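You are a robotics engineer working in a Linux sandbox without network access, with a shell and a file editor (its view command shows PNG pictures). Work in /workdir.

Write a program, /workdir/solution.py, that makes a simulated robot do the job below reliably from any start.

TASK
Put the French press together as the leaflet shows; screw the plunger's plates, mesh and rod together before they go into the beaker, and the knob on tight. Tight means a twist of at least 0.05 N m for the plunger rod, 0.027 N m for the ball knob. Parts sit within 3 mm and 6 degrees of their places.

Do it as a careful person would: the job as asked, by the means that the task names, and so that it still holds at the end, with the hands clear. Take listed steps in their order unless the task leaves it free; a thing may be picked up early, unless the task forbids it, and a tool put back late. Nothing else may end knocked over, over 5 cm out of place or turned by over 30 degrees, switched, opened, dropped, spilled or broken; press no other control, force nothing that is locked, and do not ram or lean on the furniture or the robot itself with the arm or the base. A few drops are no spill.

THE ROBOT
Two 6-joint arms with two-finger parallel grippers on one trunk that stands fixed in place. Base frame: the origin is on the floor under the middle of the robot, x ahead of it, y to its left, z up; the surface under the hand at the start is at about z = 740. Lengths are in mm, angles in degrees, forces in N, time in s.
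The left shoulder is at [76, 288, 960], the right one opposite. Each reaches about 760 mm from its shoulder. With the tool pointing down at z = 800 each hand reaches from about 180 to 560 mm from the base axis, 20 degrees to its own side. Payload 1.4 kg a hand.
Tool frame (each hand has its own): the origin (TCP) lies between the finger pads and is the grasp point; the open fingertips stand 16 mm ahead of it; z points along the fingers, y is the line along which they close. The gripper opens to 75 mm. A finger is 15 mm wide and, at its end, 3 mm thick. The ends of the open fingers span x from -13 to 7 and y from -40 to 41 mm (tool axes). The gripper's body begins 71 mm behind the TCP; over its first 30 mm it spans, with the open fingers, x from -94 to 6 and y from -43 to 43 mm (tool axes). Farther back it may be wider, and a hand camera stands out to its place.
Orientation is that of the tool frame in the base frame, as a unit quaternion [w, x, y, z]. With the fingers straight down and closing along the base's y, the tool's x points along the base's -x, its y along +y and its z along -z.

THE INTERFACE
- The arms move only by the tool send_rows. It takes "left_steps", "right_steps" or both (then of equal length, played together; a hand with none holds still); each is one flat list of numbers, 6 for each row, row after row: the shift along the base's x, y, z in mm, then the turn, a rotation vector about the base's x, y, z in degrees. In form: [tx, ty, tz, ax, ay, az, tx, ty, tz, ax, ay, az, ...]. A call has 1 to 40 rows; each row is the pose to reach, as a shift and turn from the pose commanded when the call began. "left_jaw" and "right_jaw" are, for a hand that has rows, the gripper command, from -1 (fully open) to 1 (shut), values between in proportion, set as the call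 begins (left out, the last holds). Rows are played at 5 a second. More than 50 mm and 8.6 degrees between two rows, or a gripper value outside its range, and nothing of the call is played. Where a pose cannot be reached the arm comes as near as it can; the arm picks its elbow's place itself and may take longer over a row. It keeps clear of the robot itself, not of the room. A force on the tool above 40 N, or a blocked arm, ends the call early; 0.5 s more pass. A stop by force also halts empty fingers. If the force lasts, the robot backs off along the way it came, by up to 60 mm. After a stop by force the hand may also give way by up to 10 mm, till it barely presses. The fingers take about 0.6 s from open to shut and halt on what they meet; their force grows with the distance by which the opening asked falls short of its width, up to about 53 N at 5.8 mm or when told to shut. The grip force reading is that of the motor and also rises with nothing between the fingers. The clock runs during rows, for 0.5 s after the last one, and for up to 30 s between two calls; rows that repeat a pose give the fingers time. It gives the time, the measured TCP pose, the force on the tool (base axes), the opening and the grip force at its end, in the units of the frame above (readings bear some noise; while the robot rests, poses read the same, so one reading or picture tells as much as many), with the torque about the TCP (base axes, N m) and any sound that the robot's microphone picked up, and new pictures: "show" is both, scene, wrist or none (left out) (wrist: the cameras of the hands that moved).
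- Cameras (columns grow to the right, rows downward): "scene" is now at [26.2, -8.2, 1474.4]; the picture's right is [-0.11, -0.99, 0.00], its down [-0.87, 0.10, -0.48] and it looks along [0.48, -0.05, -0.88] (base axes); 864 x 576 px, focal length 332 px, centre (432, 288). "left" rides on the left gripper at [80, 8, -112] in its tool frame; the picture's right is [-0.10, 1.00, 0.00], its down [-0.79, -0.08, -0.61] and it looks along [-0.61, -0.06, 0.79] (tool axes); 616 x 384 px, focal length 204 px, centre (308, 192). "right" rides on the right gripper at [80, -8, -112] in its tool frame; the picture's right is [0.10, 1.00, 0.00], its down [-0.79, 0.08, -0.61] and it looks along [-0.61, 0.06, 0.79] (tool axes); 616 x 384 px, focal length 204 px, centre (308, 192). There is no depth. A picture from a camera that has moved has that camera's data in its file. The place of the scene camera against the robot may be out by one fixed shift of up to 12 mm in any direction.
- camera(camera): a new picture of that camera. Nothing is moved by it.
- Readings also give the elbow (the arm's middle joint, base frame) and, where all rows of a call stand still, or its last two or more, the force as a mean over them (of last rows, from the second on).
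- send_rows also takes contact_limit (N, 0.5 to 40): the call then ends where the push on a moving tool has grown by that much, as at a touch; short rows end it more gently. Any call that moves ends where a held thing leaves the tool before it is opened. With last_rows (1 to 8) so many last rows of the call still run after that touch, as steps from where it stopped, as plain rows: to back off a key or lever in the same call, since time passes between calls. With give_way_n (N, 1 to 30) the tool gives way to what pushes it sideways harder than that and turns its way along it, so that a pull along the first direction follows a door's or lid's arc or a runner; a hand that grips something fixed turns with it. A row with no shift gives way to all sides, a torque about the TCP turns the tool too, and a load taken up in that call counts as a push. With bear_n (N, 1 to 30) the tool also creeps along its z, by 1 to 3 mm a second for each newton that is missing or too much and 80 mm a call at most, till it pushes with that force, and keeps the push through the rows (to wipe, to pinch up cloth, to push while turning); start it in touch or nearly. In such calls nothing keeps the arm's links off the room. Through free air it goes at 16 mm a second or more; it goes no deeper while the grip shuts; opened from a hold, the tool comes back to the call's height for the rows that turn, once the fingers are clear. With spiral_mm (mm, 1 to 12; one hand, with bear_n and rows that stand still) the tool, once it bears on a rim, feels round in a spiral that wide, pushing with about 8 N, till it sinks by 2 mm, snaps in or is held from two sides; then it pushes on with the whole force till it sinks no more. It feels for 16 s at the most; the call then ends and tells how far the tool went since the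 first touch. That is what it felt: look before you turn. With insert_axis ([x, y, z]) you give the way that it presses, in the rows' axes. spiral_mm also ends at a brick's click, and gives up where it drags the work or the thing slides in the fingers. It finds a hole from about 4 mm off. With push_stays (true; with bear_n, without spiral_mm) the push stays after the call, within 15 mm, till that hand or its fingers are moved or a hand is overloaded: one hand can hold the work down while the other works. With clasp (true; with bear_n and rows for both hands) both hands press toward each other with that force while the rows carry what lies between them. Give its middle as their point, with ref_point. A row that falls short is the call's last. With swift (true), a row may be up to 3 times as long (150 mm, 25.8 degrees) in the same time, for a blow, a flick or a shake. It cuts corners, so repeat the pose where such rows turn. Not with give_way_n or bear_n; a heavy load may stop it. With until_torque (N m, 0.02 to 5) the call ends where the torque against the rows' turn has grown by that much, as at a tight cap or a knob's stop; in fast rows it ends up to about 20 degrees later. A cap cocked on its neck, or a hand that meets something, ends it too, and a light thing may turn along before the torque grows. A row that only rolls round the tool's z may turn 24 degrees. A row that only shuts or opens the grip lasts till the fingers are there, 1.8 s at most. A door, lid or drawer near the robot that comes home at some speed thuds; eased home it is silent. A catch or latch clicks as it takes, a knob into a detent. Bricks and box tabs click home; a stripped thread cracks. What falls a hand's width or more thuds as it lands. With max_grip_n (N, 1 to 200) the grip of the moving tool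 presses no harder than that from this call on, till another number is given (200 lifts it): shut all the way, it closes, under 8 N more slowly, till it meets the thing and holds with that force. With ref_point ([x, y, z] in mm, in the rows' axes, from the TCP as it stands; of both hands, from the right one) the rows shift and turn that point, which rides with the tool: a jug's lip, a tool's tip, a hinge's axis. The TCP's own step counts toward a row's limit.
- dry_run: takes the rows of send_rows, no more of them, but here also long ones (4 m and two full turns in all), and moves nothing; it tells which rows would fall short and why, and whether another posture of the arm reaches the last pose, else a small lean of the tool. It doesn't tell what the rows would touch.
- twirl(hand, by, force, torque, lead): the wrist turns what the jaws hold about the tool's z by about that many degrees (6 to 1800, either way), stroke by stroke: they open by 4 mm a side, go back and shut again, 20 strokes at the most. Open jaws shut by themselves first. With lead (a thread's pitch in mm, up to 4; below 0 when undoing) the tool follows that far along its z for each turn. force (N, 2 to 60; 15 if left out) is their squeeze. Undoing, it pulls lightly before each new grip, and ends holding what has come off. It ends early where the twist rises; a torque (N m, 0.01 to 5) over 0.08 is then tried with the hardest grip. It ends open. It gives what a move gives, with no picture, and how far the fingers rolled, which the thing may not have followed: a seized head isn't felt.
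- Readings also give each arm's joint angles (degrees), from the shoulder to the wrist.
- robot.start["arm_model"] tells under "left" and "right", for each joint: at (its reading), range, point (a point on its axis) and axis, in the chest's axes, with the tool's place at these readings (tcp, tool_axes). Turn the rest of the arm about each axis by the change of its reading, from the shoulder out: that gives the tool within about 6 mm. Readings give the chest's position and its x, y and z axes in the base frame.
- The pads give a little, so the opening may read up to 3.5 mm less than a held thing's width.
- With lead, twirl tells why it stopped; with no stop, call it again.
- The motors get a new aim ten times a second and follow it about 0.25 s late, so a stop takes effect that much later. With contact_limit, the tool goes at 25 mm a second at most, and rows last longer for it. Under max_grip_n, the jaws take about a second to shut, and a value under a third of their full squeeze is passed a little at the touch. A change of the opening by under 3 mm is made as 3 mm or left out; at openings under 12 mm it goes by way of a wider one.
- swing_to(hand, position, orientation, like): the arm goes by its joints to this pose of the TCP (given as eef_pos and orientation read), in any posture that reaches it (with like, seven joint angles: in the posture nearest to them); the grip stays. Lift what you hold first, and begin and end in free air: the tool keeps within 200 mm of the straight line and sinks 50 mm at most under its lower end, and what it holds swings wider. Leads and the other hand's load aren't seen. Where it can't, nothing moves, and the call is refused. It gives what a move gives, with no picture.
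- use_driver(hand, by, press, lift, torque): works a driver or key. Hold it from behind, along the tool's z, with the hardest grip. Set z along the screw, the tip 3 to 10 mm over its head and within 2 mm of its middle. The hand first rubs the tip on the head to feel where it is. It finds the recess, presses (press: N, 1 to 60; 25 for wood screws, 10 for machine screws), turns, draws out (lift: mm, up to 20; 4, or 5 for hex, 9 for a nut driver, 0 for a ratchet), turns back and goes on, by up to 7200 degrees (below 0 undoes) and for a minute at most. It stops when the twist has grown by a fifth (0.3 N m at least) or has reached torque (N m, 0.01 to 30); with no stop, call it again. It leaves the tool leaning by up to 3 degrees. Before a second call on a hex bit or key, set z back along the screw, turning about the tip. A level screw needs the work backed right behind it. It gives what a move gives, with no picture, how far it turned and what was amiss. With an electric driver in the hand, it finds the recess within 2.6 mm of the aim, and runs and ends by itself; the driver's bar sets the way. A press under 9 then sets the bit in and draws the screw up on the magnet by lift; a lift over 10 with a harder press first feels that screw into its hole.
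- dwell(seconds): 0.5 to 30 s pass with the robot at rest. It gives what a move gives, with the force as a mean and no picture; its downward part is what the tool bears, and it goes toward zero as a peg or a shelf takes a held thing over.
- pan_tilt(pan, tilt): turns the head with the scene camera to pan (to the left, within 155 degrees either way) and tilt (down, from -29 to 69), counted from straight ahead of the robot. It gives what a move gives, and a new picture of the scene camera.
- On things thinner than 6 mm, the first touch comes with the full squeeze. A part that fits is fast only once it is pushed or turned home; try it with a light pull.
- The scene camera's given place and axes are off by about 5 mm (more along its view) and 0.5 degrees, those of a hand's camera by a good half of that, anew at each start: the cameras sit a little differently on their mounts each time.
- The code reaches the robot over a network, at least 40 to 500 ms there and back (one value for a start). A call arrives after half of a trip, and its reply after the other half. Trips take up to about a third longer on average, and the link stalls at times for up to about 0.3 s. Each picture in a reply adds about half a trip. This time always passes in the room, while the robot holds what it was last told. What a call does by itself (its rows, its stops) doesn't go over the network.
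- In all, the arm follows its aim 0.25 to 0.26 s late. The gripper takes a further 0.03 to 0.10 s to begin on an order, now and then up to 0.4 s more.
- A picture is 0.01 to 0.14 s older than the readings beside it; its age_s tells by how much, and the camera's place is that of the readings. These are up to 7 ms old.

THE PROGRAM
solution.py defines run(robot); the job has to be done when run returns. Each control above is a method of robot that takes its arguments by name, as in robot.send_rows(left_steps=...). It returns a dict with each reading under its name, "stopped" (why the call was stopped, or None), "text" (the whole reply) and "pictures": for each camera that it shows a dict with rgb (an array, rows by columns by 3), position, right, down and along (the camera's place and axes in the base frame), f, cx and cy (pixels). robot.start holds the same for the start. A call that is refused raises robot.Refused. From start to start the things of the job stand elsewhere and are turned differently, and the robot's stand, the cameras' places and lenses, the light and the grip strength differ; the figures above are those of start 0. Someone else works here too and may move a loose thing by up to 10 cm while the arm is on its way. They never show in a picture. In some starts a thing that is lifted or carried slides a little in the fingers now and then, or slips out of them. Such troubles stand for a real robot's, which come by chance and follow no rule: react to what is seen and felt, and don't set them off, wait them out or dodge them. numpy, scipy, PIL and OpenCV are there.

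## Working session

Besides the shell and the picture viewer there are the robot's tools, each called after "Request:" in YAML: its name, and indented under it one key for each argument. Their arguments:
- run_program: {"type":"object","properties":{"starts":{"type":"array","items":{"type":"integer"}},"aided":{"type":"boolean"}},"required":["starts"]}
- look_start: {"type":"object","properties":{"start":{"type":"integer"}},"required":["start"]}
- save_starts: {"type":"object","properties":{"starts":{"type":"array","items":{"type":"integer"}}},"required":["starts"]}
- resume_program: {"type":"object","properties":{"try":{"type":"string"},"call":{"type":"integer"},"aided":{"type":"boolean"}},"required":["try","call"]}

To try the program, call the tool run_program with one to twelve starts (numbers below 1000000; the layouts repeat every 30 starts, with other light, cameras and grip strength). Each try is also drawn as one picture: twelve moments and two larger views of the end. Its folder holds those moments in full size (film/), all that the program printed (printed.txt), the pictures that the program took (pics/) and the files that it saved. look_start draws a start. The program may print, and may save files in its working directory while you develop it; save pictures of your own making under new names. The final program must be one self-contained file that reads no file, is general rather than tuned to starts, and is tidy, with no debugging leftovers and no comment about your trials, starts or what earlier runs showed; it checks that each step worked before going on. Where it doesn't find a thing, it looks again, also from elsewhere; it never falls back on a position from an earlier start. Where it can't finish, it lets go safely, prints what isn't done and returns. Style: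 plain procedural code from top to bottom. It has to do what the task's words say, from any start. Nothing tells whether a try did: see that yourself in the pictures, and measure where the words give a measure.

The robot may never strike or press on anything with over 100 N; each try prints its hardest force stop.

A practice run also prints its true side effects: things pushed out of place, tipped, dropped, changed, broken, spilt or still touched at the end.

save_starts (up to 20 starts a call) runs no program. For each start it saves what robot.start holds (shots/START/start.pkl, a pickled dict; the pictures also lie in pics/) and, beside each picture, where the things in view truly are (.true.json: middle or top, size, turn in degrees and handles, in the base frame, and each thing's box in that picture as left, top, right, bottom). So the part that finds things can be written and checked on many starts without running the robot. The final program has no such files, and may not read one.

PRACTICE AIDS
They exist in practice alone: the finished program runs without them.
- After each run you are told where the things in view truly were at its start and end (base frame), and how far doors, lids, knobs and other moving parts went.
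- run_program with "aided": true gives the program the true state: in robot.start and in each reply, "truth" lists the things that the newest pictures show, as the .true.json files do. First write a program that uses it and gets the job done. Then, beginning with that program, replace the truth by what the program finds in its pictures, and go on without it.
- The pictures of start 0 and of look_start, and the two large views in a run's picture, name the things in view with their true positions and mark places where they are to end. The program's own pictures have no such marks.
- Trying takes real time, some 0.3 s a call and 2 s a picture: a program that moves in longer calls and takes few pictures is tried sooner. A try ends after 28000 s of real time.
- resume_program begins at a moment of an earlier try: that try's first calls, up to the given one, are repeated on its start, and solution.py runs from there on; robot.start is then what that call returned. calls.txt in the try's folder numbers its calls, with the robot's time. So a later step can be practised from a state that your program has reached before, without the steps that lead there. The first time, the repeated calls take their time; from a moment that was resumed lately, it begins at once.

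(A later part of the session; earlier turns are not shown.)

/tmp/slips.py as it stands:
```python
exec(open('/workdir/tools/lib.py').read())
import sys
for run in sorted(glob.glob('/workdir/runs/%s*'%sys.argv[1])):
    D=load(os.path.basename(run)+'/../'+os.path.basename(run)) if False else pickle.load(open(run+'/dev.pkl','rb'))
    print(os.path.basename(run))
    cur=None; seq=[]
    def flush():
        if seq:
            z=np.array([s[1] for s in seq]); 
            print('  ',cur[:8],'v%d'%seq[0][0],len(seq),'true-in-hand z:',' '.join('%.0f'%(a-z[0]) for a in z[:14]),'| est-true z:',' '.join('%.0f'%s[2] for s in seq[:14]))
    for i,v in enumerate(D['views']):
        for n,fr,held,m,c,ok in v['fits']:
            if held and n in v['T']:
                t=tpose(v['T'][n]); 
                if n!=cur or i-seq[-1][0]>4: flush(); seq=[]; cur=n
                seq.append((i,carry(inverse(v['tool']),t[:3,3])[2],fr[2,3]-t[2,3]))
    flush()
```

```bash
cd /workdir && cat src/70_*.py
```

```text
# ---------------------------------------------------------------- taking, aiming and setting down

def planned_hold(part, pitch, side=1):
    """The pose that a part will have in a hand that takes it with this pitch."""
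    axes = tool_axes(0, pitch)
    return inverse(pose([0, side * part["aside"], part["grip"]] - axes @ [-7 if part["aside"] else -2, 0, part["depth"]], axes))


def holding(in_hand, yaw, place):
    """The pose of a tool that faces yaw and holds its load upright, with the foot at place."""
    up = in_hand[:3, 2]
    forward = unit(np.cross([0, 1, 0], up))
    axes = rotation(UP * yaw) @ np.array([forward, np.cross(up, forward), up])
    return pose(place - axes @ in_hand[:3, 3], axes)


def best_stance(arm, holds, place, rise, opening, things):
    """Of these holds, the first that reaches from place up by rise, and a yaw at which the hand has room."""
    options = []
    for twist in (0, 15, -15, 30, -30, 45, -45, 60, -60, 80, -80):
        yaw = bearing(arm, place) + twist
        for hold in holds:
            tool = holding(hold, yaw, place)
            if reaches(arm, shifted(tool, UP * rise)) and reaches(arm, tool):
                gap = room(hand_posts(arm, tool, opening), things)
                if gap > 14:
                    return hold, yaw
                options.append((gap - abs(twist) / 30, hold, yaw))
                break
    if not options or max(option[0] for option in options) < -4:
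        raise Mishap(f"the {arm['side']} hand can't get at {np.round(place)}")
    return max(options, key=lambda option: option[0])[1:]


def holds_for(arm, part, highest, side=1):
    """The ways to hold a part, by rising pitch, in which the hand can bring its foot to the place highest."""
    holds = [planned_hold(part, pitch, side) for pitch in range(0, 52, 3)]
    while holds and not reaches(arm, holding(holds[0], bearing(arm, highest), highest)):
        holds.pop(0)
    return holds


def come_down_on(job, arm, part, holds, opening):
    """Bring the open fingers round a part, looking on the way. Tells whether it was where it had been seen."""
    hold, yaw = best_stance(arm, holds, spot(part, 0), 60, opening, apart_from(job, part))
    above = holding(hold, yaw, spot(part, 60))
    if not see_standing(travel(arm, above, apart_from(job), opening=opening, rest=2, look=True), part, 16):
        return False
    if not see_standing(move(arm, holding(hold, yaw, spot(part, 34 if part["grip"] > 50 else 18)), rest=2, look=True), part, 4):
        return False
    goal = holding(hold, yaw, spot(part, 0))
    shift_hand(arm, goal[:3, 3] - tool_pose(arm)[:3, 3], step=8)
    steer(arm, np.zeros(3), goal[:3, 3], 1.0)
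    return see_standing(look_now(arm), part, 3)


def check_load(arm, view, *others):
    """Make sure that the load, which hangs free, is still in the hand, and see how it lies there."""
    load = arm["load"]
    if not grips(arm, load["width"]):
        raise Mishap(f"the {load['name']} has slipped out of the fingers")
    see_slide(view, load, *others)
    see_held(view, load, *others)


def take(job, arm, part, highest, side=1):
    """Grip and lift a part so that its foot can be brought to the place highest, unless the hand has it already."""
    opening = min(75, part["width"] + 32)
    for _ in range(4):
        if arm["load"] is part:
            return
        if come_down_on(job, arm, part, holds_for(arm, part, highest, side), opening):
            view = set_fingers(arm, 0, max_grip_n=part["squeeze"], look=True)
            if grips(arm, part["width"]):
                arm["load"], arm["way_back"] = part, []
                hold_at(part, inverse(view["tool"]) @ part["pose"])
                see_held(view, part, play=GRIPPED)
                hold_at(part, part["in_hand"])
                if part["name"] == "rod":
                    part.update(top=rod_top(view, part["pose"]) or 155.0, shape=ROD if part["shape"] is ROD_IN_SOCKET else part["shape"])
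                shift_hand(arm, UP * 14, step=4)
                check_load(arm, shift_hand(arm, UP * 26, step=10, look=True))
                return
            set_fingers(arm, opening)
        raise_hand(arm, 25)
        look_for(job, arm, part, spot(part, 0), 115)
    raise Mishap(f"the {part['name']} can't be gripped")


def bring(job, arm, tip, guide, mouth, seat):
    """Carry the load to above the part guide, turned so that the hand has room down to where it will sit. Gives that yaw."""
    load = arm["load"]
    for _ in range(3):
        yaw = best_stance(arm, [load["in_hand"]], spot(guide, seat), mouth - tip - seat + 10, 75, apart_from(job, load, guide))[1]
        ahead = within_reach(arm, holding(load["in_hand"], yaw, spot(guide, mouth - tip + 25) + 30 * level(yaw)))
        job["errand"] = dict(arm=arm, part=load, guide=guide, seat=seat, outlook=ahead)
        view = travel(arm, ahead, apart_from(job), rest=2, look=True)
        check_load(arm, view)
        if see_standing(view, guide, 16, load):
            arm["way_back"] = [holding(load["in_hand"], yaw, spot(guide, mouth - tip + 11))]
            move(arm, *arm["way_back"], step=10)
            return yaw
        look_for(job, arm, guide, spot(guide, 0), 115)
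    raise Mishap(f"the {guide['name']} isn't where it was seen")


def align(arm, tip, guide, target):
    """Bring the point at height tip of the load to target, given from the foot of the standing part guide."""
    load = arm["load"]
    for _ in range(5):
        view = look_now(arm)
        check_load(arm, view, guide)
        see_standing(view, guide, 3, load)
        goal = spot(guide, 0) + target
        if lean(load["pose"][:3, 2]) > 1.2:
            move(arm, turned(aim_pose(arm), righting(load["pose"][:3, 2]), spot(load, tip)))
        elif length((goal - spot(load, tip)) * [1, 1, 0.3]) < 0.9:
            return
        steer(arm, carry(load["in_hand"], UP * tip), goal, 0.6)


def feel_down(arm, tip, guide, target, step, push):
    """Lower the load's point at height tip toward target. Gives the height that it gets to; both count from guide's foot."""
    return target[2] + lower(arm, carry(arm["load"]["in_hand"], UP * tip), spot(guide, 0) + target, step, push)


def thread_on(arm, tip, guide, mouth, least, most, yaw, push):
    """Lower the load's point at height tip through the mouth of guide, by least to most. Tells how deep it went.

    Where it catches, it is tried at the likeliest place beside that is left."""
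    load, line = arm["load"], np.arange(-4.8, 4.9, 0.3)
    ahead, left = (cells.ravel() for cells in np.meshgrid(line, line))
    places = np.outer(ahead, level(yaw)) + np.outer(left, level(yaw + 90))
    chance, height = np.exp(-0.5 * (ahead / 2) ** 2 - 0.5 * (left / 1.4) ** 2), mouth + 5
    for _ in range(16):
        beside = places[chance.argmax()]
        align(arm, tip, guide, beside + UP * height)
        depth = mouth - feel_down(arm, tip, guide, beside + UP * (mouth - most), 2.5, push)
        if depth > least and grips(arm, load["width"]):
            return depth
        view = look_now(arm)
        see_held(view, load, guide)
        see_standing(view, guide, 3, load)
        misses = np.linalg.norm((places + spot(guide, 0) - spot(load, tip))[:, :2], axis=1)
        chance *= 1 - 0.9 * np.exp(-(misses / 1.3) ** 4)
        if depth < -3:
            sight = carry(load["in_hand"], UP * tip) - (arm["mount"] @ arm["given_mount"])[:3, 3]
            hold_at(load, shifted(load["in_hand"], sight * min(-depth - 1, 5) / abs(sight @ load["in_hand"][:3, 2])))
        height = mouth + 5 - max(depth, 0)
        shift_hand(arm, UP * (push + 4), step=5)
    raise Mishap(f"the {load['name']} doesn't go onto the {guide['name']}")


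def set_home(arm, tip, guide, seat, step):
    """Lower the load till it, or the fingertips, rest with its point at height tip about seat above the foot of guide."""
    for beside in [0 * UP] + [1.5 * level(angle) for angle in (0, 180, 90, 270, 45, 225, 135, 315)]:
        if feel_down(arm, tip, guide, beside + UP * (seat + 12), step, 6) < seat + 14:
            if feel_down(arm, tip, guide, beside + UP * (seat - 8), 3, 5.5) < seat + 9:
                return
        shift_hand(arm, UP * 10, step=5)
    raise Mishap(f"the {arm['load']['name']} doesn't go home")


def let_go(arm, rise):
    """Take the push off, open the fingers and rise. Gives a view from there."""
    shift_hand(arm, UP * max(0.0, -sag(arm) - 2))
    set_fingers(arm, min(75, arm["load"]["width"] + 16))
    arm["load"] = None
    return raise_hand(arm, rise, rest=2, look=True)


def put_down(job, arm, place):
    """Stand the load on the table. Tells whether it is seen there."""
    load = arm["load"]
    place = place + UP * foot_height(load)
    yaw = best_stance(arm, [load["in_hand"]], place, 30, load["width"] + 16, apart_from(job, load))[1]
    check_load(arm, travel(arm, holding(load["in_hand"], yaw, place + UP * 28), apart_from(job), look=True))
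    move(arm, holding(load["in_hand"], yaw, place + UP * 12), step=8)
    lower(arm, load["in_hand"][:3, 3], place - UP * 10, 3, 4)
    put_at(load, pose(place, rotation(UP * heading((tool_pose(arm) @ load["in_hand"])[:2, 0]))))
    return see_standing(let_go(arm, 55), load, 12)


def join(load, guide, seat):
    """Note that the load now sits on guide, with its foot seat above that part's foot."""
    put_at(load, pose(spot(guide, seat), rotation(UP * heading(load["pose"][:2, 0]))))
    stack = guide["stack"] + load["stack"]
    for part in stack:
        part["stack"] = stack


def sits(view, part, guide, seat, margin=0.0):
    """Whether a view shows a part upright on guide, with its foot seat above that part's foot, and hiding any holes in it."""
    put_at(part, pose(spot(guide, seat), rotation(UP * heading(part["pose"][:2, 0]))))
    bare = locate(view, guide["shape"], guide["pose"], 5, STANDING)[1] if guide["shape"]["holes"][0] else 0
    return locate(view, part["shape"], part["pose"], 5, STANDING, covering(part, guide))[1] > max(bare, part["plain"] + margin)


# ---------------------------------------------------------------- screwing

def stand_on_thread(job, arm, guide, mouth, play):
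    """Stand the load on a thread, into which it sinks by play, and leave the open fingers round it.

    The thread's tip, mouth above the foot of guide, is first felt with the flat beside the load's hole."""
    load = arm["load"]
    yaw = bring(job, arm, 0, guide, mouth, mouth - play - 6)
    for side in (90, -90, 0, 180):
        beside = 5.2 * level(yaw + side)
        align(arm, 0, guide, beside + UP * (mouth + 7))
        felt = feel_down(arm, 0, guide, beside + UP * (mouth - 7), 2, 3)
        move(arm, *arm["way_back"], step=5)
        if felt > mouth - 5:
            if thread_on(arm, 0, guide, felt, 0.55 * play, play + 5, yaw, 3.5) < play + 3.5:
                join(load, guide, mouth - play)
                let_go(arm, 0)
                return
            break
    raise Mishap(f"the {load['name']} doesn't meet its thread")


def wrist_sweep(arm, part):
    """A hold on a standing part, and the yaws between which the hand can turn it."""
    for half in (100, 90, 80, 65, 50):
        yaws = bearing(arm, spot(part, 0)) + np.linspace(half, -half, 9)
        for pitch in range(0, 22, 3):
            hold = planned_hold(part, pitch)
            if all(reaches(arm, holding(hold, yaw, spot(part, 0)), 4) for yaw in yaws[[4, 0, 8, 2, 6]]):
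                return hold, yaws
    raise Mishap(f"the {arm['side']} hand can't turn the {part['name']} there")


def get_round(job, arm, part):
    """Bring the open fingers round a part that is to be screwed, unless they are there."""
    for _ in range(4):
        if length(tool_pose(arm)[:3, 3] - spot(part, part["grip"])) < 20:
            return
        if not come_down_on(job, arm, part, [wrist_sweep(arm, part)[0]], part["width"] + 30):
            raise_hand(arm, 25)
            look_for(job, arm, part, spot(part, 0), 115)
    raise Mishap(f"the fingers don't get round the {part['name']}")


def wind_to(arm, part, hold, yaw, **options):
    """Turn the open fingers round a part till the hand faces yaw."""
    now = heading(np.cross(aim_pose(arm)[:3, 1], UP))
    return move(arm, *[holding(hold, angle, spot(part, 0)) for angle in np.linspace(now, yaw, int(abs(yaw - now) / 25) + 2)[1:]], **options)


def grip_at(arm, part, guide, hold, yaw, width, squeeze):
    """Wind the open fingers to yaw, centre them on a part that stands on guide, and shut them."""
    if not see_standing(wind_to(arm, part, hold, yaw, rest=2, look=True), guide, 8):
        raise Mishap(f"the {guide['name']} isn't seen under the hand")
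    steer(arm, hold[:3, 3], spot(part, 0), 1.0)
    set_fingers(arm, 0, max_grip_n=squeeze)
    if not grips(arm, width):
        raise Mishap(f"the fingers missed the {part['name']}")


def run_down(arm, part, guide, seat, turns, squeeze):
    """With the open fingers round a part, spin it clockwise, stroke by stroke, down a thread of 1 mm pitch toward seat."""
    hold, yaws = wrist_sweep(arm, part)
    while part["turns"] < turns:
        grip_at(arm, part, guide, hold, yaws[0], part["width"], squeeze)
        sunk = carry(tool_pose(arm), hold[:3, 3])[2] - spot(part, 0)[2]
        move(arm, *[holding(hold, yaw, spot(part, sunk - 3)) for yaw in yaws])
        send(arm, [arm["aim"]] * 2, opening=part["width"] + 30)
        part["turns"] += (yaws[0] - yaws[-1]) / 360
        part["pose"][2, 3] = max(part["pose"][2, 3] - (yaws[0] - yaws[-1]) / 360, spot(guide, seat)[2])


def tighten(arm, part, guide, hold, yaw, width, force, torque):
    """Turn a part a short way while pressing it down, so that friction holds what it is screwed to.

    Tells whether the twist reached torque, or was so great that the holes of guide turned along."""
    grip_at(arm, part, guide, hold, yaw, width, 200)
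    path, spin = [arm["aim"]], heading(guide["pose"][:2, 0])
    for angle in range(2, 29, 2):
        path.append(solve(arm, turned(aim_pose(arm), -UP * angle, tool_pose(arm)[:3, 3]), path[-1])[0])
    send(arm, [pressing(arm, path[0], force * min(k / 7, 1)) for k in range(1, 10)])
    send(arm, [pressing(arm, joints, force) for joints in path], until_torque=torque)
    tight = arm["tight"]
    if not tight:
        send(arm, [pressing(arm, path[-1], force * k / 5) for k in range(4, -1, -1)])
    set_fingers(arm, width + 30)
    holes = guide["shape"]["holes"][0]
    if not tight and holes and see_standing(wind_to(arm, part, hold, yaw, rest=2, look=True), guide, 8):
        tight = abs(wrapped(heading(guide["pose"][:2, 0]) - spin, 360 / holes)) > 8
    return tight
```

```bash
cd /workdir && cat src/80_*.py src/90_*.py; cat tools/hooks.py
```

```text
# ---------------------------------------------------------------- the job

def new_job(robot):
    parts = [new_part("frame", FRAME, 0.33, 89, 5, 5.5, 200, aside=32.4), new_part("beaker", BEAKER, 0.28, 113, 4, 60, 25),
             new_part("bottom plate", PLATE, 0.55, 5, 10, 50, 30), new_part("mesh", MESH, 0.5, 1, 6.5, 51.5, 30, perch=12),
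             new_part("spring plate", SPRING, 0.46, 3, 6, 52, 30, perch=12), new_part("rod", ROD_IN_SOCKET, 0.42, 125, 0, 6, 200),
             new_part("collar", COLLAR, 0.28, 21, 10.5, 59.5, 25), new_part("lid", LID, 0.44, 12, 10.5, 59.5, 25),
             new_part("knob", KNOB, 0.38, 12.3, 6, 27.3, 200)]
    return dict(parts=parts, robot=robot, left=new_arm(robot, "left"), right=new_arm(robot, "right"), **{part["name"]: part for part in parts})


def survey(job):
    """Calibrate both arms and find the trays and all parts."""
    park(job["left"])
    park(job["right"])
    for pan, tilt in [(0, 55), (12, 48), (-12, 62), (0, 40)]:
        scene = job["scene"] = scene_view(job["robot"], pan, tilt)
        job["trays"] = [find_tray(scene, blue) for blue in (0, 1)]
        if all(tray is not None for tray in job["trays"]):
            break
    else:
        raise Mishap("the two trays are not to be seen")
    for side, names in [("left", ["bottom plate", "spring plate", "rod", "mesh"]), ("right", ["lid", "collar", "knob", "beaker"])]:
        arm = job[side]
        job["trays"], views = calibrate(arm, job["trays"])
        centre = job["trays"][side == "left"][:3, 3]
        for name in names:
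            if not find(job, job[name], views[:4], centre, 100):
                look_for(job, arm, job[name], centre, 130)
        if side == "left":
            park(arm)
    look_for(job, job["right"], job["frame"], (job["trays"][0] + job["trays"][1])[:3, 3] / 2, 140)
    job["place"] = work_place(job, job["frame"], [job["left"], job["right"]])
    for arm in (job["right"], job["left"]):
        for radius in (455, 300):
            touch_table(arm, free_places(job, 35, 30, 255), radius, job["place"], apart_from(job))
        fit_arm(arm, job["trays"])
        if arm is job["right"]:
            park(arm)


def free_places(job, from_edge, from_trays, from_robot):
    """The places on the table that keep these distances from its edge, from the trays and from the robot."""
    places, colours, seen = table_map(job["scene"], TABLE)
    _, labels = cv2.connectedComponents((~seen | (colours.mean(2) < 0.5)).astype(np.uint8))
    floor = np.isin(labels, labels[0][labels[0] > 0])
    free = 2 * cv2.distanceTransform(np.pad(~floor, 1).astype(np.uint8), cv2.DIST_L2, 5)[1:-1, 1:-1] > from_edge
    for tray in job["trays"]:
        free &= np.linalg.norm(np.maximum(np.abs(carry(inverse(tray), places)[..., :2]) - 100, 0), axis=2) > from_trays
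    return places[free & (places[..., 0] > from_robot)]


def work_place(job, part, arms):
    """The free place on the table for a part that is nearest to the shoulders of these arms."""
    places = free_places(job, 80, 58, 300)
    distances = np.max([np.linalg.norm((places - arm["shoulder"])[:, :2], axis=1) - 17 * arm["sign"] for arm in arms], axis=0)
    for other in apart_from(job, part):
        gaps = np.linalg.norm((places - spot(other, 0))[:, :2], axis=1) - other["shape"]["radius"]
        distances += 20 * np.maximum(95 - gaps, 0)
    return places[distances.argmin()]


def fetch_frame(job):
    """Stand the frame where both hands can work above it."""
    frame, place = job["frame"], job["place"]
    arm, other = sorted((job["left"], job["right"]), key=lambda arm: (arm["load"] is None, length(spot(frame, 0) - arm["shoulder"])))
    if arm["load"] is None and length((place - spot(frame, 0))[:2]) < 25:
        return
    clear_away(other)
    side = 1 if frame["pose"][:3, 0] @ level(bearing(arm, spot(frame, 0)) + 90) < 0 else -1
    take(job, arm, frame, place + UP * 40, side)
    if not put_down(job, arm, place):
        look_for(job, arm, frame, place, 60)


def seat_beaker(job):
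    arm, beaker, frame = job["right"], job["beaker"], job["frame"]
    clear_away(job["left"])
    take(job, arm, beaker, spot(frame, 115))
    yaw = bring(job, arm, 0, frame, 98, 10)
    thread_on(arm, 0, frame, 98, 5, 10, yaw, 5.5)
    set_home(arm, 0, frame, 10, 12)
    join(beaker, frame, 10)
    see_standing(let_go(arm, 50), frame, 6)


def stack_disc(job, disc, guide, mouth, seat):
    """Put the mesh or the spring plate on the bottom plate's stud, which ends mouth above the foot of guide."""
    arm = job["left"]
    clear_away(job["right"])
    take(job, arm, disc, spot(guide, mouth + 25))
    yaw = bring(job, arm, 0, guide, mouth, seat)
    thread_on(arm, 0, guide, mouth, 5.5, 9.5, yaw, 3)
    view = let_go(arm, 50)
    if not sits(view, disc, guide, seat):
        raise Mishap(f"the {disc['name']} doesn't lie on the {guide['name']}")
    join(disc, guide, seat)
    see_standing(view, disc, 5)


def stack_mesh(job):
    stack_disc(job, job["mesh"], job["bottom plate"], 30, 10)


def stack_spring_plate(job):
    stack_disc(job, job["spring plate"], job["mesh"], 20, 2)


def set_rod(job):
    take(job, job["left"], job["rod"], spot(job["spring plate"], 43))
    stand_on_thread(job, job["left"], job["spring plate"], 18, 6)


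def screw_rod(job):
    """Run the rod down, then tighten it by its nut, with the hand leaning so that the shaft passes the palm."""
    arm, rod, spring = job["left"], job["rod"], job["spring plate"]
    by_nut = planned_hold(dict(rod, grip=25), -48)
    get_round(job, arm, rod)
    for turns in (6.4, 7.3, 8.4, 10):
        run_down(arm, rod, spring, 6, turns, 200)
        by_shaft, yaws = wrist_sweep(arm, rod)
        yaw = bearing(arm, spot(rod, 0)) + 112
        wind_to(arm, rod, by_shaft, yaws[0], opening=44)
        see_standing(move(arm, holding(by_nut, yaw, spot(rod, 100)), look=True), spring, 8)
        see_standing(move(arm, holding(by_nut, yaw, spot(rod, 25)), step=10, look=True), spring, 8)
        tight = all([tighten(arm, rod, spring, by_nut, yaw, 14, force, torque) for force, torque in [(15, 0.09), (18, 0.12), (18, 0.13)]])
        move(arm, holding(by_nut, yaw, spot(rod, 100)), holding(by_shaft, yaws[0], spot(rod, 0)), step=12)
        if tight:
            wind_to(arm, rod, by_shaft, yaws[4])
            see_standing(raise_hand(arm, 55, look=True), spring, 16)
            rod.update(shape=PLUNGER, pose=spring["pose"] @ pose(UP * 6), grip=115)
            return
    raise Mishap("the rod doesn't get tight")


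def sink_plunger(job):
    arm, rod, frame = job["left"], job["rod"], job["frame"]
    take(job, arm, rod, spot(frame, 168))
    yaw = bring(job, arm, -18, frame, 135, 31)
    thread_on(arm, -18, frame, 135, 17, 24, yaw, 4.5)
    set_home(arm, -18, frame, 13, 10)
    join(rod, frame, 31)
    see_standing(let_go(arm, 62), frame, 16)


def seat_collar(job):
    arm, collar, frame = job["right"], job["collar"], job["frame"]
    clear_away(job["left"])
    take(job, arm, collar, spot(frame, 200))
    yaw = bring(job, arm, 0, frame, 186, 118.5)
    move(arm, holding(collar["in_hand"], yaw, spot(frame, 145)), step=10)
    thread_on(arm, 0, frame, 135, 5, 10, yaw, 5.5)
    set_home(arm, 0, frame, 118.5, 4)
    view = let_go(arm, 72)
    if not sits(view, collar, frame, 118.5):
        raise Mishap("the collar doesn't sit in the beaker")
    join(collar, frame, 118.5)
    see_standing(view, collar, 5)


def seat_lid(job):
    arm, lid, collar = job["right"], job["lid"], job["collar"]
    take(job, arm, lid, spot(collar, 82))
    yaw = bring(job, arm, 0, collar, 67.5, 18)
    thread_on(arm, 0, collar, 67.5, 6, 12, yaw, 4)
    set_home(arm, 0, collar, 18, 8)
    view = let_go(arm, 62)
    if not sits(view, lid, collar, 18):
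        raise Mishap("the lid doesn't sit on the collar")
    join(lid, collar, 18)
    see_standing(view, lid, 5)


def set_knob(job):
    take(job, job["right"], job["knob"], spot(job["lid"], 64))
    stand_on_thread(job, job["right"], job["lid"], 49.5, 3.5)


def screw_knob(job):
    arm, knob, lid = job["right"], job["knob"], job["lid"]
    get_round(job, arm, knob)
    for turns in (6.9, 8, 9, 10):
        run_down(arm, knob, lid, 40, turns, 15)
        hold, yaws = wrist_sweep(arm, knob)
        tight = [tighten(arm, knob, lid, hold, yaws[4] + 14, knob["width"], force, torque) for force, torque in [(15, 0.09), (20, 0.1), (20, 0.04)]]
        if tight[-1]:
            view = raise_hand(arm, 35, look=True)
            if see_standing(view, lid, 8) and sits(view, knob, lid, 40):
                return
            raise Mishap("the knob doesn't sit on the rod")
    raise Mishap("the knob doesn't get tight")


STEPS = [(survey, "finding the parts"), (fetch_frame, "standing the frame within reach"), (seat_beaker, "the beaker in the frame"),
         (stack_mesh, "the mesh on the bottom plate"), (stack_spring_plate, "the spring plate on the mesh"),
         (set_rod, "the rod on the stud"), (screw_rod, "screwing the rod tight"), (sink_plunger, "the plunger in the beaker"),
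         (seat_collar, "the collar in the beaker"), (seat_lid, "the lid on the collar"), (set_knob, "the knob on the rod"),
         (screw_knob, "screwing the knob tight")]


def got_home(job, margin, arm, part, guide, seat, outlook):
    """Look whether a part that has left the hand sits in its place, and note it if so."""
    if sits(travel(arm, outlook, apart_from(job, part), rest=2, look=True), part, guide, seat, margin):
        join(part, guide, seat)
    return part["stack"] is guide["stack"]


def recover(job):
    """After a mishap: take the hands back out of the work, and look for what has left them. Tells whether that is in its place."""
    for arm in (job["left"], job["right"]):
        load, errand = arm["load"], job["errand"]
        send(arm, [arm["aim"]] * 3)
        if load and grips(arm, load["width"]):
            while arm["way_back"]:
                move(arm, arm["way_back"].pop(), step=6)
            continue
        arm["load"], hand = None, tool_pose(arm)
        set_fingers(arm, 75)
        if errand and errand["arm"] is arm and got_home(job, 0.17 if load else 0, **errand):
            return True
        if load:
            put_at(load, pose([*carry(hand, load["in_hand"][:3, 3])[:2], TABLE + foot_height(load)]))
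            look_for(job, arm, load, spot(load, 0), 115)
        clear_away(arm)
    return False


def finish(job):
    """Stand what the hands hold on the table, and take them clear."""
    for arm in (job["left"], job["right"]):
        if arm["load"]:
            put_down(job, arm, work_place(job, arm["load"], [arm]))
        clear_away(arm)


def succeeds(job, action):
    try:
        return action(job) is not False
    except (Mishap, job["robot"].Refused) as trouble:
        print(trouble)
        return False


def run(robot):
    job = new_job(robot)
    for number, (step, _) in enumerate(STEPS):
        job["errand"] = None
        for _ in range(4):
            if succeeds(job, step) or succeeds(job, recover):
                break
        else:
            succeeds(job, finish)
            print("Not done:", "; ".join(words for _, words in STEPS[number:]))
            return
    succeeds(job, finish)
    print("The French press is together.")

# ================= DEV HOOKS =================
import pickle as _pk, time as _time, traceback as _tb, base64 as _b64, zlib as _zl, sys as _sys
np.set_printoptions(precision=1,suppress=True,linewidth=220)
_LOG=open('log.txt','w'); _D=dict(T={},views=[],calls=0,t=0,last={},snap={}); _JOB={}
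_NAMES={'frame':'copper frame','beaker':'glass beaker','mesh':'mesh disc','rod':'plunger rod','collar':'strainer collar','lid':'copper lid','knob':'ball knob'}
_SHAPES={'frame':FRAME,'beaker':BEAKER,'bottom plate':PLATE,'mesh':MESH,'spring plate':SPRING,'rod':ROD,'sock':ROD_IN_SOCKET,'plunger':PLUNGER,'collar':COLLAR,'lid':LID,'knob':KNOB}
def log(*a): print(f"[{_D['calls']} {_D['t']:.0f}]",*[np.round(x,2) if isinstance(x,(float,np.floating)) else x for x in a],file=_LOG,flush=True)
class _P(_pk.Pickler):
    def persistent_id(s,o):
        if isinstance(o,_Wrap): return 'robot'
        if isinstance(o,dict):
            for n,sh in _SHAPES.items():
                if o is sh: return n
            if 'field' in o: return 'view'
def _snap():
    import io
    if _JOB:
        b=io.BytesIO(); _P(b).dump((_JOB['job'],_D['T'])); _D['snap'][_D['calls']]=_zl.compress(b.getvalue())
def restore(robot):
    import io
    class U(_pk.Unpickler):
        def persistent_load(s,i): return robot if i=='robot' else _SHAPES.get(i)
    job,T=U(io.BytesIO(_zl.decompress(_b64.b64decode(STATE)))).load(); _D['T']={**T,**_D['T']}; _JOB['job']=job; _D['calls']=STATE_CALL
    return job
class _Wrap:
    def __init__(s,r): s._r=r; s.start=r.start; s.Refused=r.Refused; s._t(r.start)
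    def _t(s,r):
        for t in r.get('truth') or []: _D['T'][t['name']]=t
        if 't' in r: _D['t']=r['t']; _D['last']=r
    def __getattr__(s,n):
        def f(**k):
            _snap(); r=getattr(s._r,n)(**k); _D['calls']+=1; s._t(r)
            ex=[l for l in r['text'].split('\n') if not l.startswith(('t:','left_','right_','chest','head pan','taken'))and 'joints allow' not in l]
            if ex or r.get('stopped'): log('   >>',n,r.get('stopped'),ex)
            return r
        return f
def truth(n):
    t=_D['T'].get(_NAMES.get(n,n))
    if not t: return ''
    c=np.array([*t['centre'][:2],t['foot_top_z'][0]],float)
    if n=='frame': c-=21*level(t['yaw'])
    return f"{c[0]:.0f} {c[1]:.0f} {c[2]:.0f} t{t.get('tilt')} y{t.get('yaw'):.0f}"
_hand_view=hand_view
def hand_view(arm,picture):
    v=_hand_view(arm,picture); v['id']=len(_D['views'])
    _D['views'].append(dict(picture={k:x for k,x in picture.items() if k!='rgb'},file='v%d.png'%v['id'],side=arm['side'],camera=v['camera'],tool=v['tool'],opening=v['opening'],joints=v['joints'],call=_D['calls'],T=dict(_D['T']),fits=[],open=_zl.compress(np.packbits(v['open'])),fingers={k:_zl.compress(np.packbits(m)) for k,m in v['fingers'].items()}))
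    cv2.imwrite('v%d.png'%v['id'],np.asarray(picture['rgb'])[...,::-1],[cv2.IMWRITE_PNG_COMPRESSION,1])
    return v
_calibrate=calibrate
def calibrate(arm,trays):
    trays,views=_calibrate(arm,trays)
    for v in views: _D['views'][v['id']].update(camera=v['camera'],tool=v['tool'])
    log('cal',arm['side'],arm['offsets'],arm['mount'][:3,3],len(views)); return trays,views
_run=run
def run(robot):
    t0=_time.time()
    try: _run(_Wrap(robot))
    except Exception: log(_tb.format_exc()); print(_tb.format_exc()[-200:])
    finally:
        log('real',_time.time()-t0,'cpu',_time.process_time()); _D.pop('last'); _pk.dump(_D,open('dev.pkl','wb'))
_fit=fit; _FITS=[]
def fit(*a,**k): r=_fit(*a,**k); _FITS.append(r); return r
_locate=locate
def locate(*a,**k): r=_locate(*a,**k); _FITS.append(r); return r
def _seen(fn,held):
    def f(view,part,*a,**k):
        _FITS.clear(); ok=fn(view,part,*a,**k); fr,m,n=max([f for f in _FITS if f[0] is part['pose'] or np.allclose(f[0],part['pose'])] or _FITS,key=lambda f:f[1])
        if 'id' in view: _D['views'][view['id']]['fits'].append((_NAMES.get(part['name'],part['name']),fr.copy(),held,m,n,bool(ok)))
        log('  v%s'%view.get('id'),'held' if held else 'stand',part['name'],fr[:3,3],'m',m,n,'' if ok else 'NO!',*(('in',part['in_hand'][:3,3],part['in_hand'][:2,2]*57.3,'lean',round(lean(fr[:3,2]),1),'op',view['opening']) if held else ('y',round(heading(fr[:2,0])),'dz',round(_fit(view,part['shape'],fr,[20,20,5,.05,.05,5],covering(part,*a[1:]))[0][2,3]-fr[2,3],1))),'|',truth(part['name']))
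        return ok
    return f
see_standing=_seen(see_standing,False); see_held=_seen(see_held,True)
_see_slide=see_slide
def see_slide(view,part,*a):
    b=part['in_hand']; _see_slide(view,part,*a)
    if part['in_hand'] is not b: log('  v%s SLIDE'%view.get('id'),part['name'],b[:3,3],part['in_hand'][:3,3],part['in_hand'][:2,2]*57.3)
_find=find
def find(job,part,views,*a,**k):
    _JOB['job']=job; ok=_find(job,part,views,*a,**k); log('find',part['name'],ok,[v['id'] for v in views],part['pose'][:3,3] if ok else '','|',truth(part['name'])); return ok
_send=send
def send(arm,*g,**k):
    r=_send(arm,*g,**k)
    if _D.get('verbose'): log('      mv',tool_pose(arm)[:3,3],'lag',(aim_pose(arm)-tool_pose(arm))[:3,3],'F',arm['force'],'op',arm['opening'],_D['last'][arm['side']+'_grasp_force'])
    return r
def _logged(name):
    fn=globals()[name]
    def f(*a,**k):
        try: r=fn(*a,**k)
        except Exception as e:
            if 'parts' in a[0] and len(a)==1: log('!!!',name,repr(e),_tb.format_exc().split('\n')[-7:-2] if not isinstance(e,Mishap) else '')
            raise
        if name=='best_stance': log(name,'pitch',round(lean(-r[0][:3,2])),'twist',round(r[1]-bearing(a[0],a[2])))
        elif name=='fit_arm': log(name,a[0]['offsets'],a[0]['stand'][:3,3],[t[:2,3] for t in r],[round(carry(true_chain(a[0],j)[0],FINGERTIP)[2],1) for j in a[0]['touches']])
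        elif name=='touch_table': log(name,carry(true_chain(a[0],a[0]['touches'][-1])[0],FINGERTIP))
        else: log(name.upper() if 'parts' in a[0] and len(a)==1 else name,*[x['name'] for x in a if isinstance(x,dict) and 'name' in x],'' if r is None or isinstance(r,dict) else r,rels() if name in ('grip_at','tighten','screw_rod','screw_knob') else '')
        return r
    globals()[name]=f
def rels():
    T=_D['T']; y=lambda n:T.get(n,{}).get('yaw',0)
    return f"r-b {wrapped(y('plunger rod')-y('bottom plate')):.0f} k-r {wrapped(y('ball knob')-y('plunger rod')):.0f} | {truth('rod')} | {truth('knob')}"
for _n in ['feel_down','take','best_stance','thread_on','let_go','grip_at','tighten','fit_arm','touch_table','sits','set_home','put_down','recover']+[s.__name__ for s,_ in STEPS]:
    if _n in globals(): _logged(_n)
STEPS=[(globals()[s.__name__],w) for s,w in STEPS]
```

```bash
cd /workdir && cat tools/slips.py | head -50; for r in 028 029; do python3 tools/slips.py $r; done 2>&1 | cut -c1-220 | head -80
```

```text
# slips.py RUN : how the true place of each held part changes in the hand from view to view
exec(open('/workdir/tools/lib.py').read())
for run in sorted(glob.glob('/workdir/runs/%s*'%sys.argv[1])):
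    try: D=pickle.load(open(run+'/dev.pkl','rb'))
    except: continue
    prev=None; out=[]
    for i,v in enumerate(D['views']):
        for n,fr,held,m,c,ok in v['fits'][:1]+v['fits'][1:]:
            if held and n in v['T']:
                t=v['T'][n]; p=carry(inverse(v['tool']),np.array(t['centre'][:3],float)); yaw=wrapped(t['yaw']-heading(np.cross(v['tool'][:3,1],UP)))
                if prev and prev[0]==n and 0<i-prev[1]<2:
                    far=length(v['tool'][:3,3]-prev[4])>60; d=v['tool'][:3,:3]@(p-prev[2])
                    if abs(d[2])>(4.5 if far else 2.8) or abs(wrapped(yaw-prev[3]))>5 or abs(t['tilt']-prev[5])>4: out.append(f"{n.split()[-1]} v{i}{'f' if far else ''} {np.round(d).astype(int)} y{wrapped(yaw-prev[3]):.0f} t{prev[5]}>{t['tilt']}")
                prev=(n,i,p,yaw,v['tool'][:3,3],t['tilt']); break
    print(os.path.basename(run),'; '.join(out[:7]))
028_start31 disc v43f [3 0 0] y10 t1>0; rod v119f [ 0 -1  0] y1 t1>6; rod v120 [-1 -1  0] y0 t6>0; collar v131f [-2 -1  1] y-1 t1>6; collar v132f [ 0  1 -1] y-0 t6>0
028_start32 beaker v37f [-1  2 -8] y-1 t1>4; lid v136 [0 0 0] y-0 t5>0
028_start33 lid v118f [-1  2 -1] y-0 t1>7; lid v119 [0 0 0] y-0 t7>1; knob v134f [-1  1 -2] y-0 t1>6; knob v135 [ 1 -1  0] y0 t6>1
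028_start34 lid v119f [ 0 -1  0] y-0 t1>6; lid v120 [ 0  0 -1] y-0 t6>1
028_start35 
028_start42 lid v138 [ 0  1 -1] y1 t5>0; knob v149f [-4  3  1] y0 t0>6; knob v150 [ 0  0 -1] y-0 t6>0
028_start46 rod v68f [ 0 -2  0] y0 t1>6; rod v69 [0 1 1] y0 t6>0; lid v118f [-1  1  0] y-0 t1>6; lid v119 [ 0 -1  0] y-0 t6>1; knob v130f [-1  0  0] y-0 t1>6; knob v131 [1 0 0] y0 t6>0
028_start48 collar v116f [-1  0  0] y1 t1>6; collar v117f [1 0 0] y0 t6>1; lid v125f [-2  0 -1] y-0 t0>6; lid v126 [0 0 1] y1 t6>1
028_start52 rod v95f [-2  4 -1] y0 t1>6; collar v105f [ 1  1 -2] y0 t0>6; collar v106f [0 0 0] y-0 t6>1; lid v117f [ 3  0 -1] y-1 t0>6; lid v118 [0 1 0] y1 t6>0
028_start57 beaker v34f [-4 -3  1] y0 t1>6; beaker v35 [ 0  0 -1] y-0 t6>1; lid v122f [-3 -4  1] y0 t1>7; lid v123 [0 1 0] y-0 t7>0
028_start58 rod v99f [0 0 0] y0 t1>6; lid v123f [ 3  3 -1] y-0 t1>6; lid v124 [-1  0  0] y-0 t6>0
029_start66 beaker v34f [-4 -3 -5] y-2 t1>1; disc v46 [ 0  2 -7] y0 t0>0; disc v47 [ 1 -1 -1] y-0 t0>7
029_start67 rod v100f [-4  2  0] y-0 t1>6
029_start68 beaker v34f [0 2 0] y0 t0>6; beaker v35 [ 0  0 -1] y-0 t6>0; lid v137 [-1  0  0] y1 t5>0; knob v145f [1 0 1] y-0 t1>6; knob v146 [-1  0 -1] y1 t6>0
029_start70 
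029_start73 collar v110f [1 2 0] y1 t1>6; collar v111f [-1 -1 -1] y-0 t6>1; knob v128f [0 0 0] y0 t1>6; knob v129 [ 1  1 -1] y-0 t6>0
029_start74 collar v107f [-3  2 -1] y1 t1>6; collar v108f [ 0 -1  0] y-0 t6>1; lid v118f [-1  1 -1] y-0 t1>6; lid v119 [ 0  1 -1] y1 t6>0
029_start75 collar v108 [-4  0 -3] y0 t0>0
029_start77 beaker v40f [-3 -2 -7] y-1 t0>1; beaker v43 [ 0  1 -6] y-0 t1>1; lid v134f [-1 -1 -1] y0 t1>6; lid v135 [0 0 0] y-0 t6>0
029_start79 plate v59 [ 0  3 -1] y6 t2>1; knob v146f [1 2 1] y-0 t1>7; knob v147 [-1  0  0] y0 t7>0
029_start80 collar v110f [ 4  3 -1] y1 t1>6; collar v111f [-1  0  0] y-1 t6>0; knob v134f [2 2 0] y0 t1>6; knob v135 [-1  0  0] y0 t6>0
029_start81 beaker v34f [-1  2 -7] y3 t1>2; rod v63 [ 0 -1 -9] y3 t0>1; knob v125f [-3  2 -5] y-2 t170>169
029_start84 lid v143f [-1  0  0] y0 t1>6; lid v144 [-1  0  0] y-0 t6>1; knob v152f [0 0 0] y0 t1>6; knob v153 [ 0  0 -1] y-0 t6>0
```

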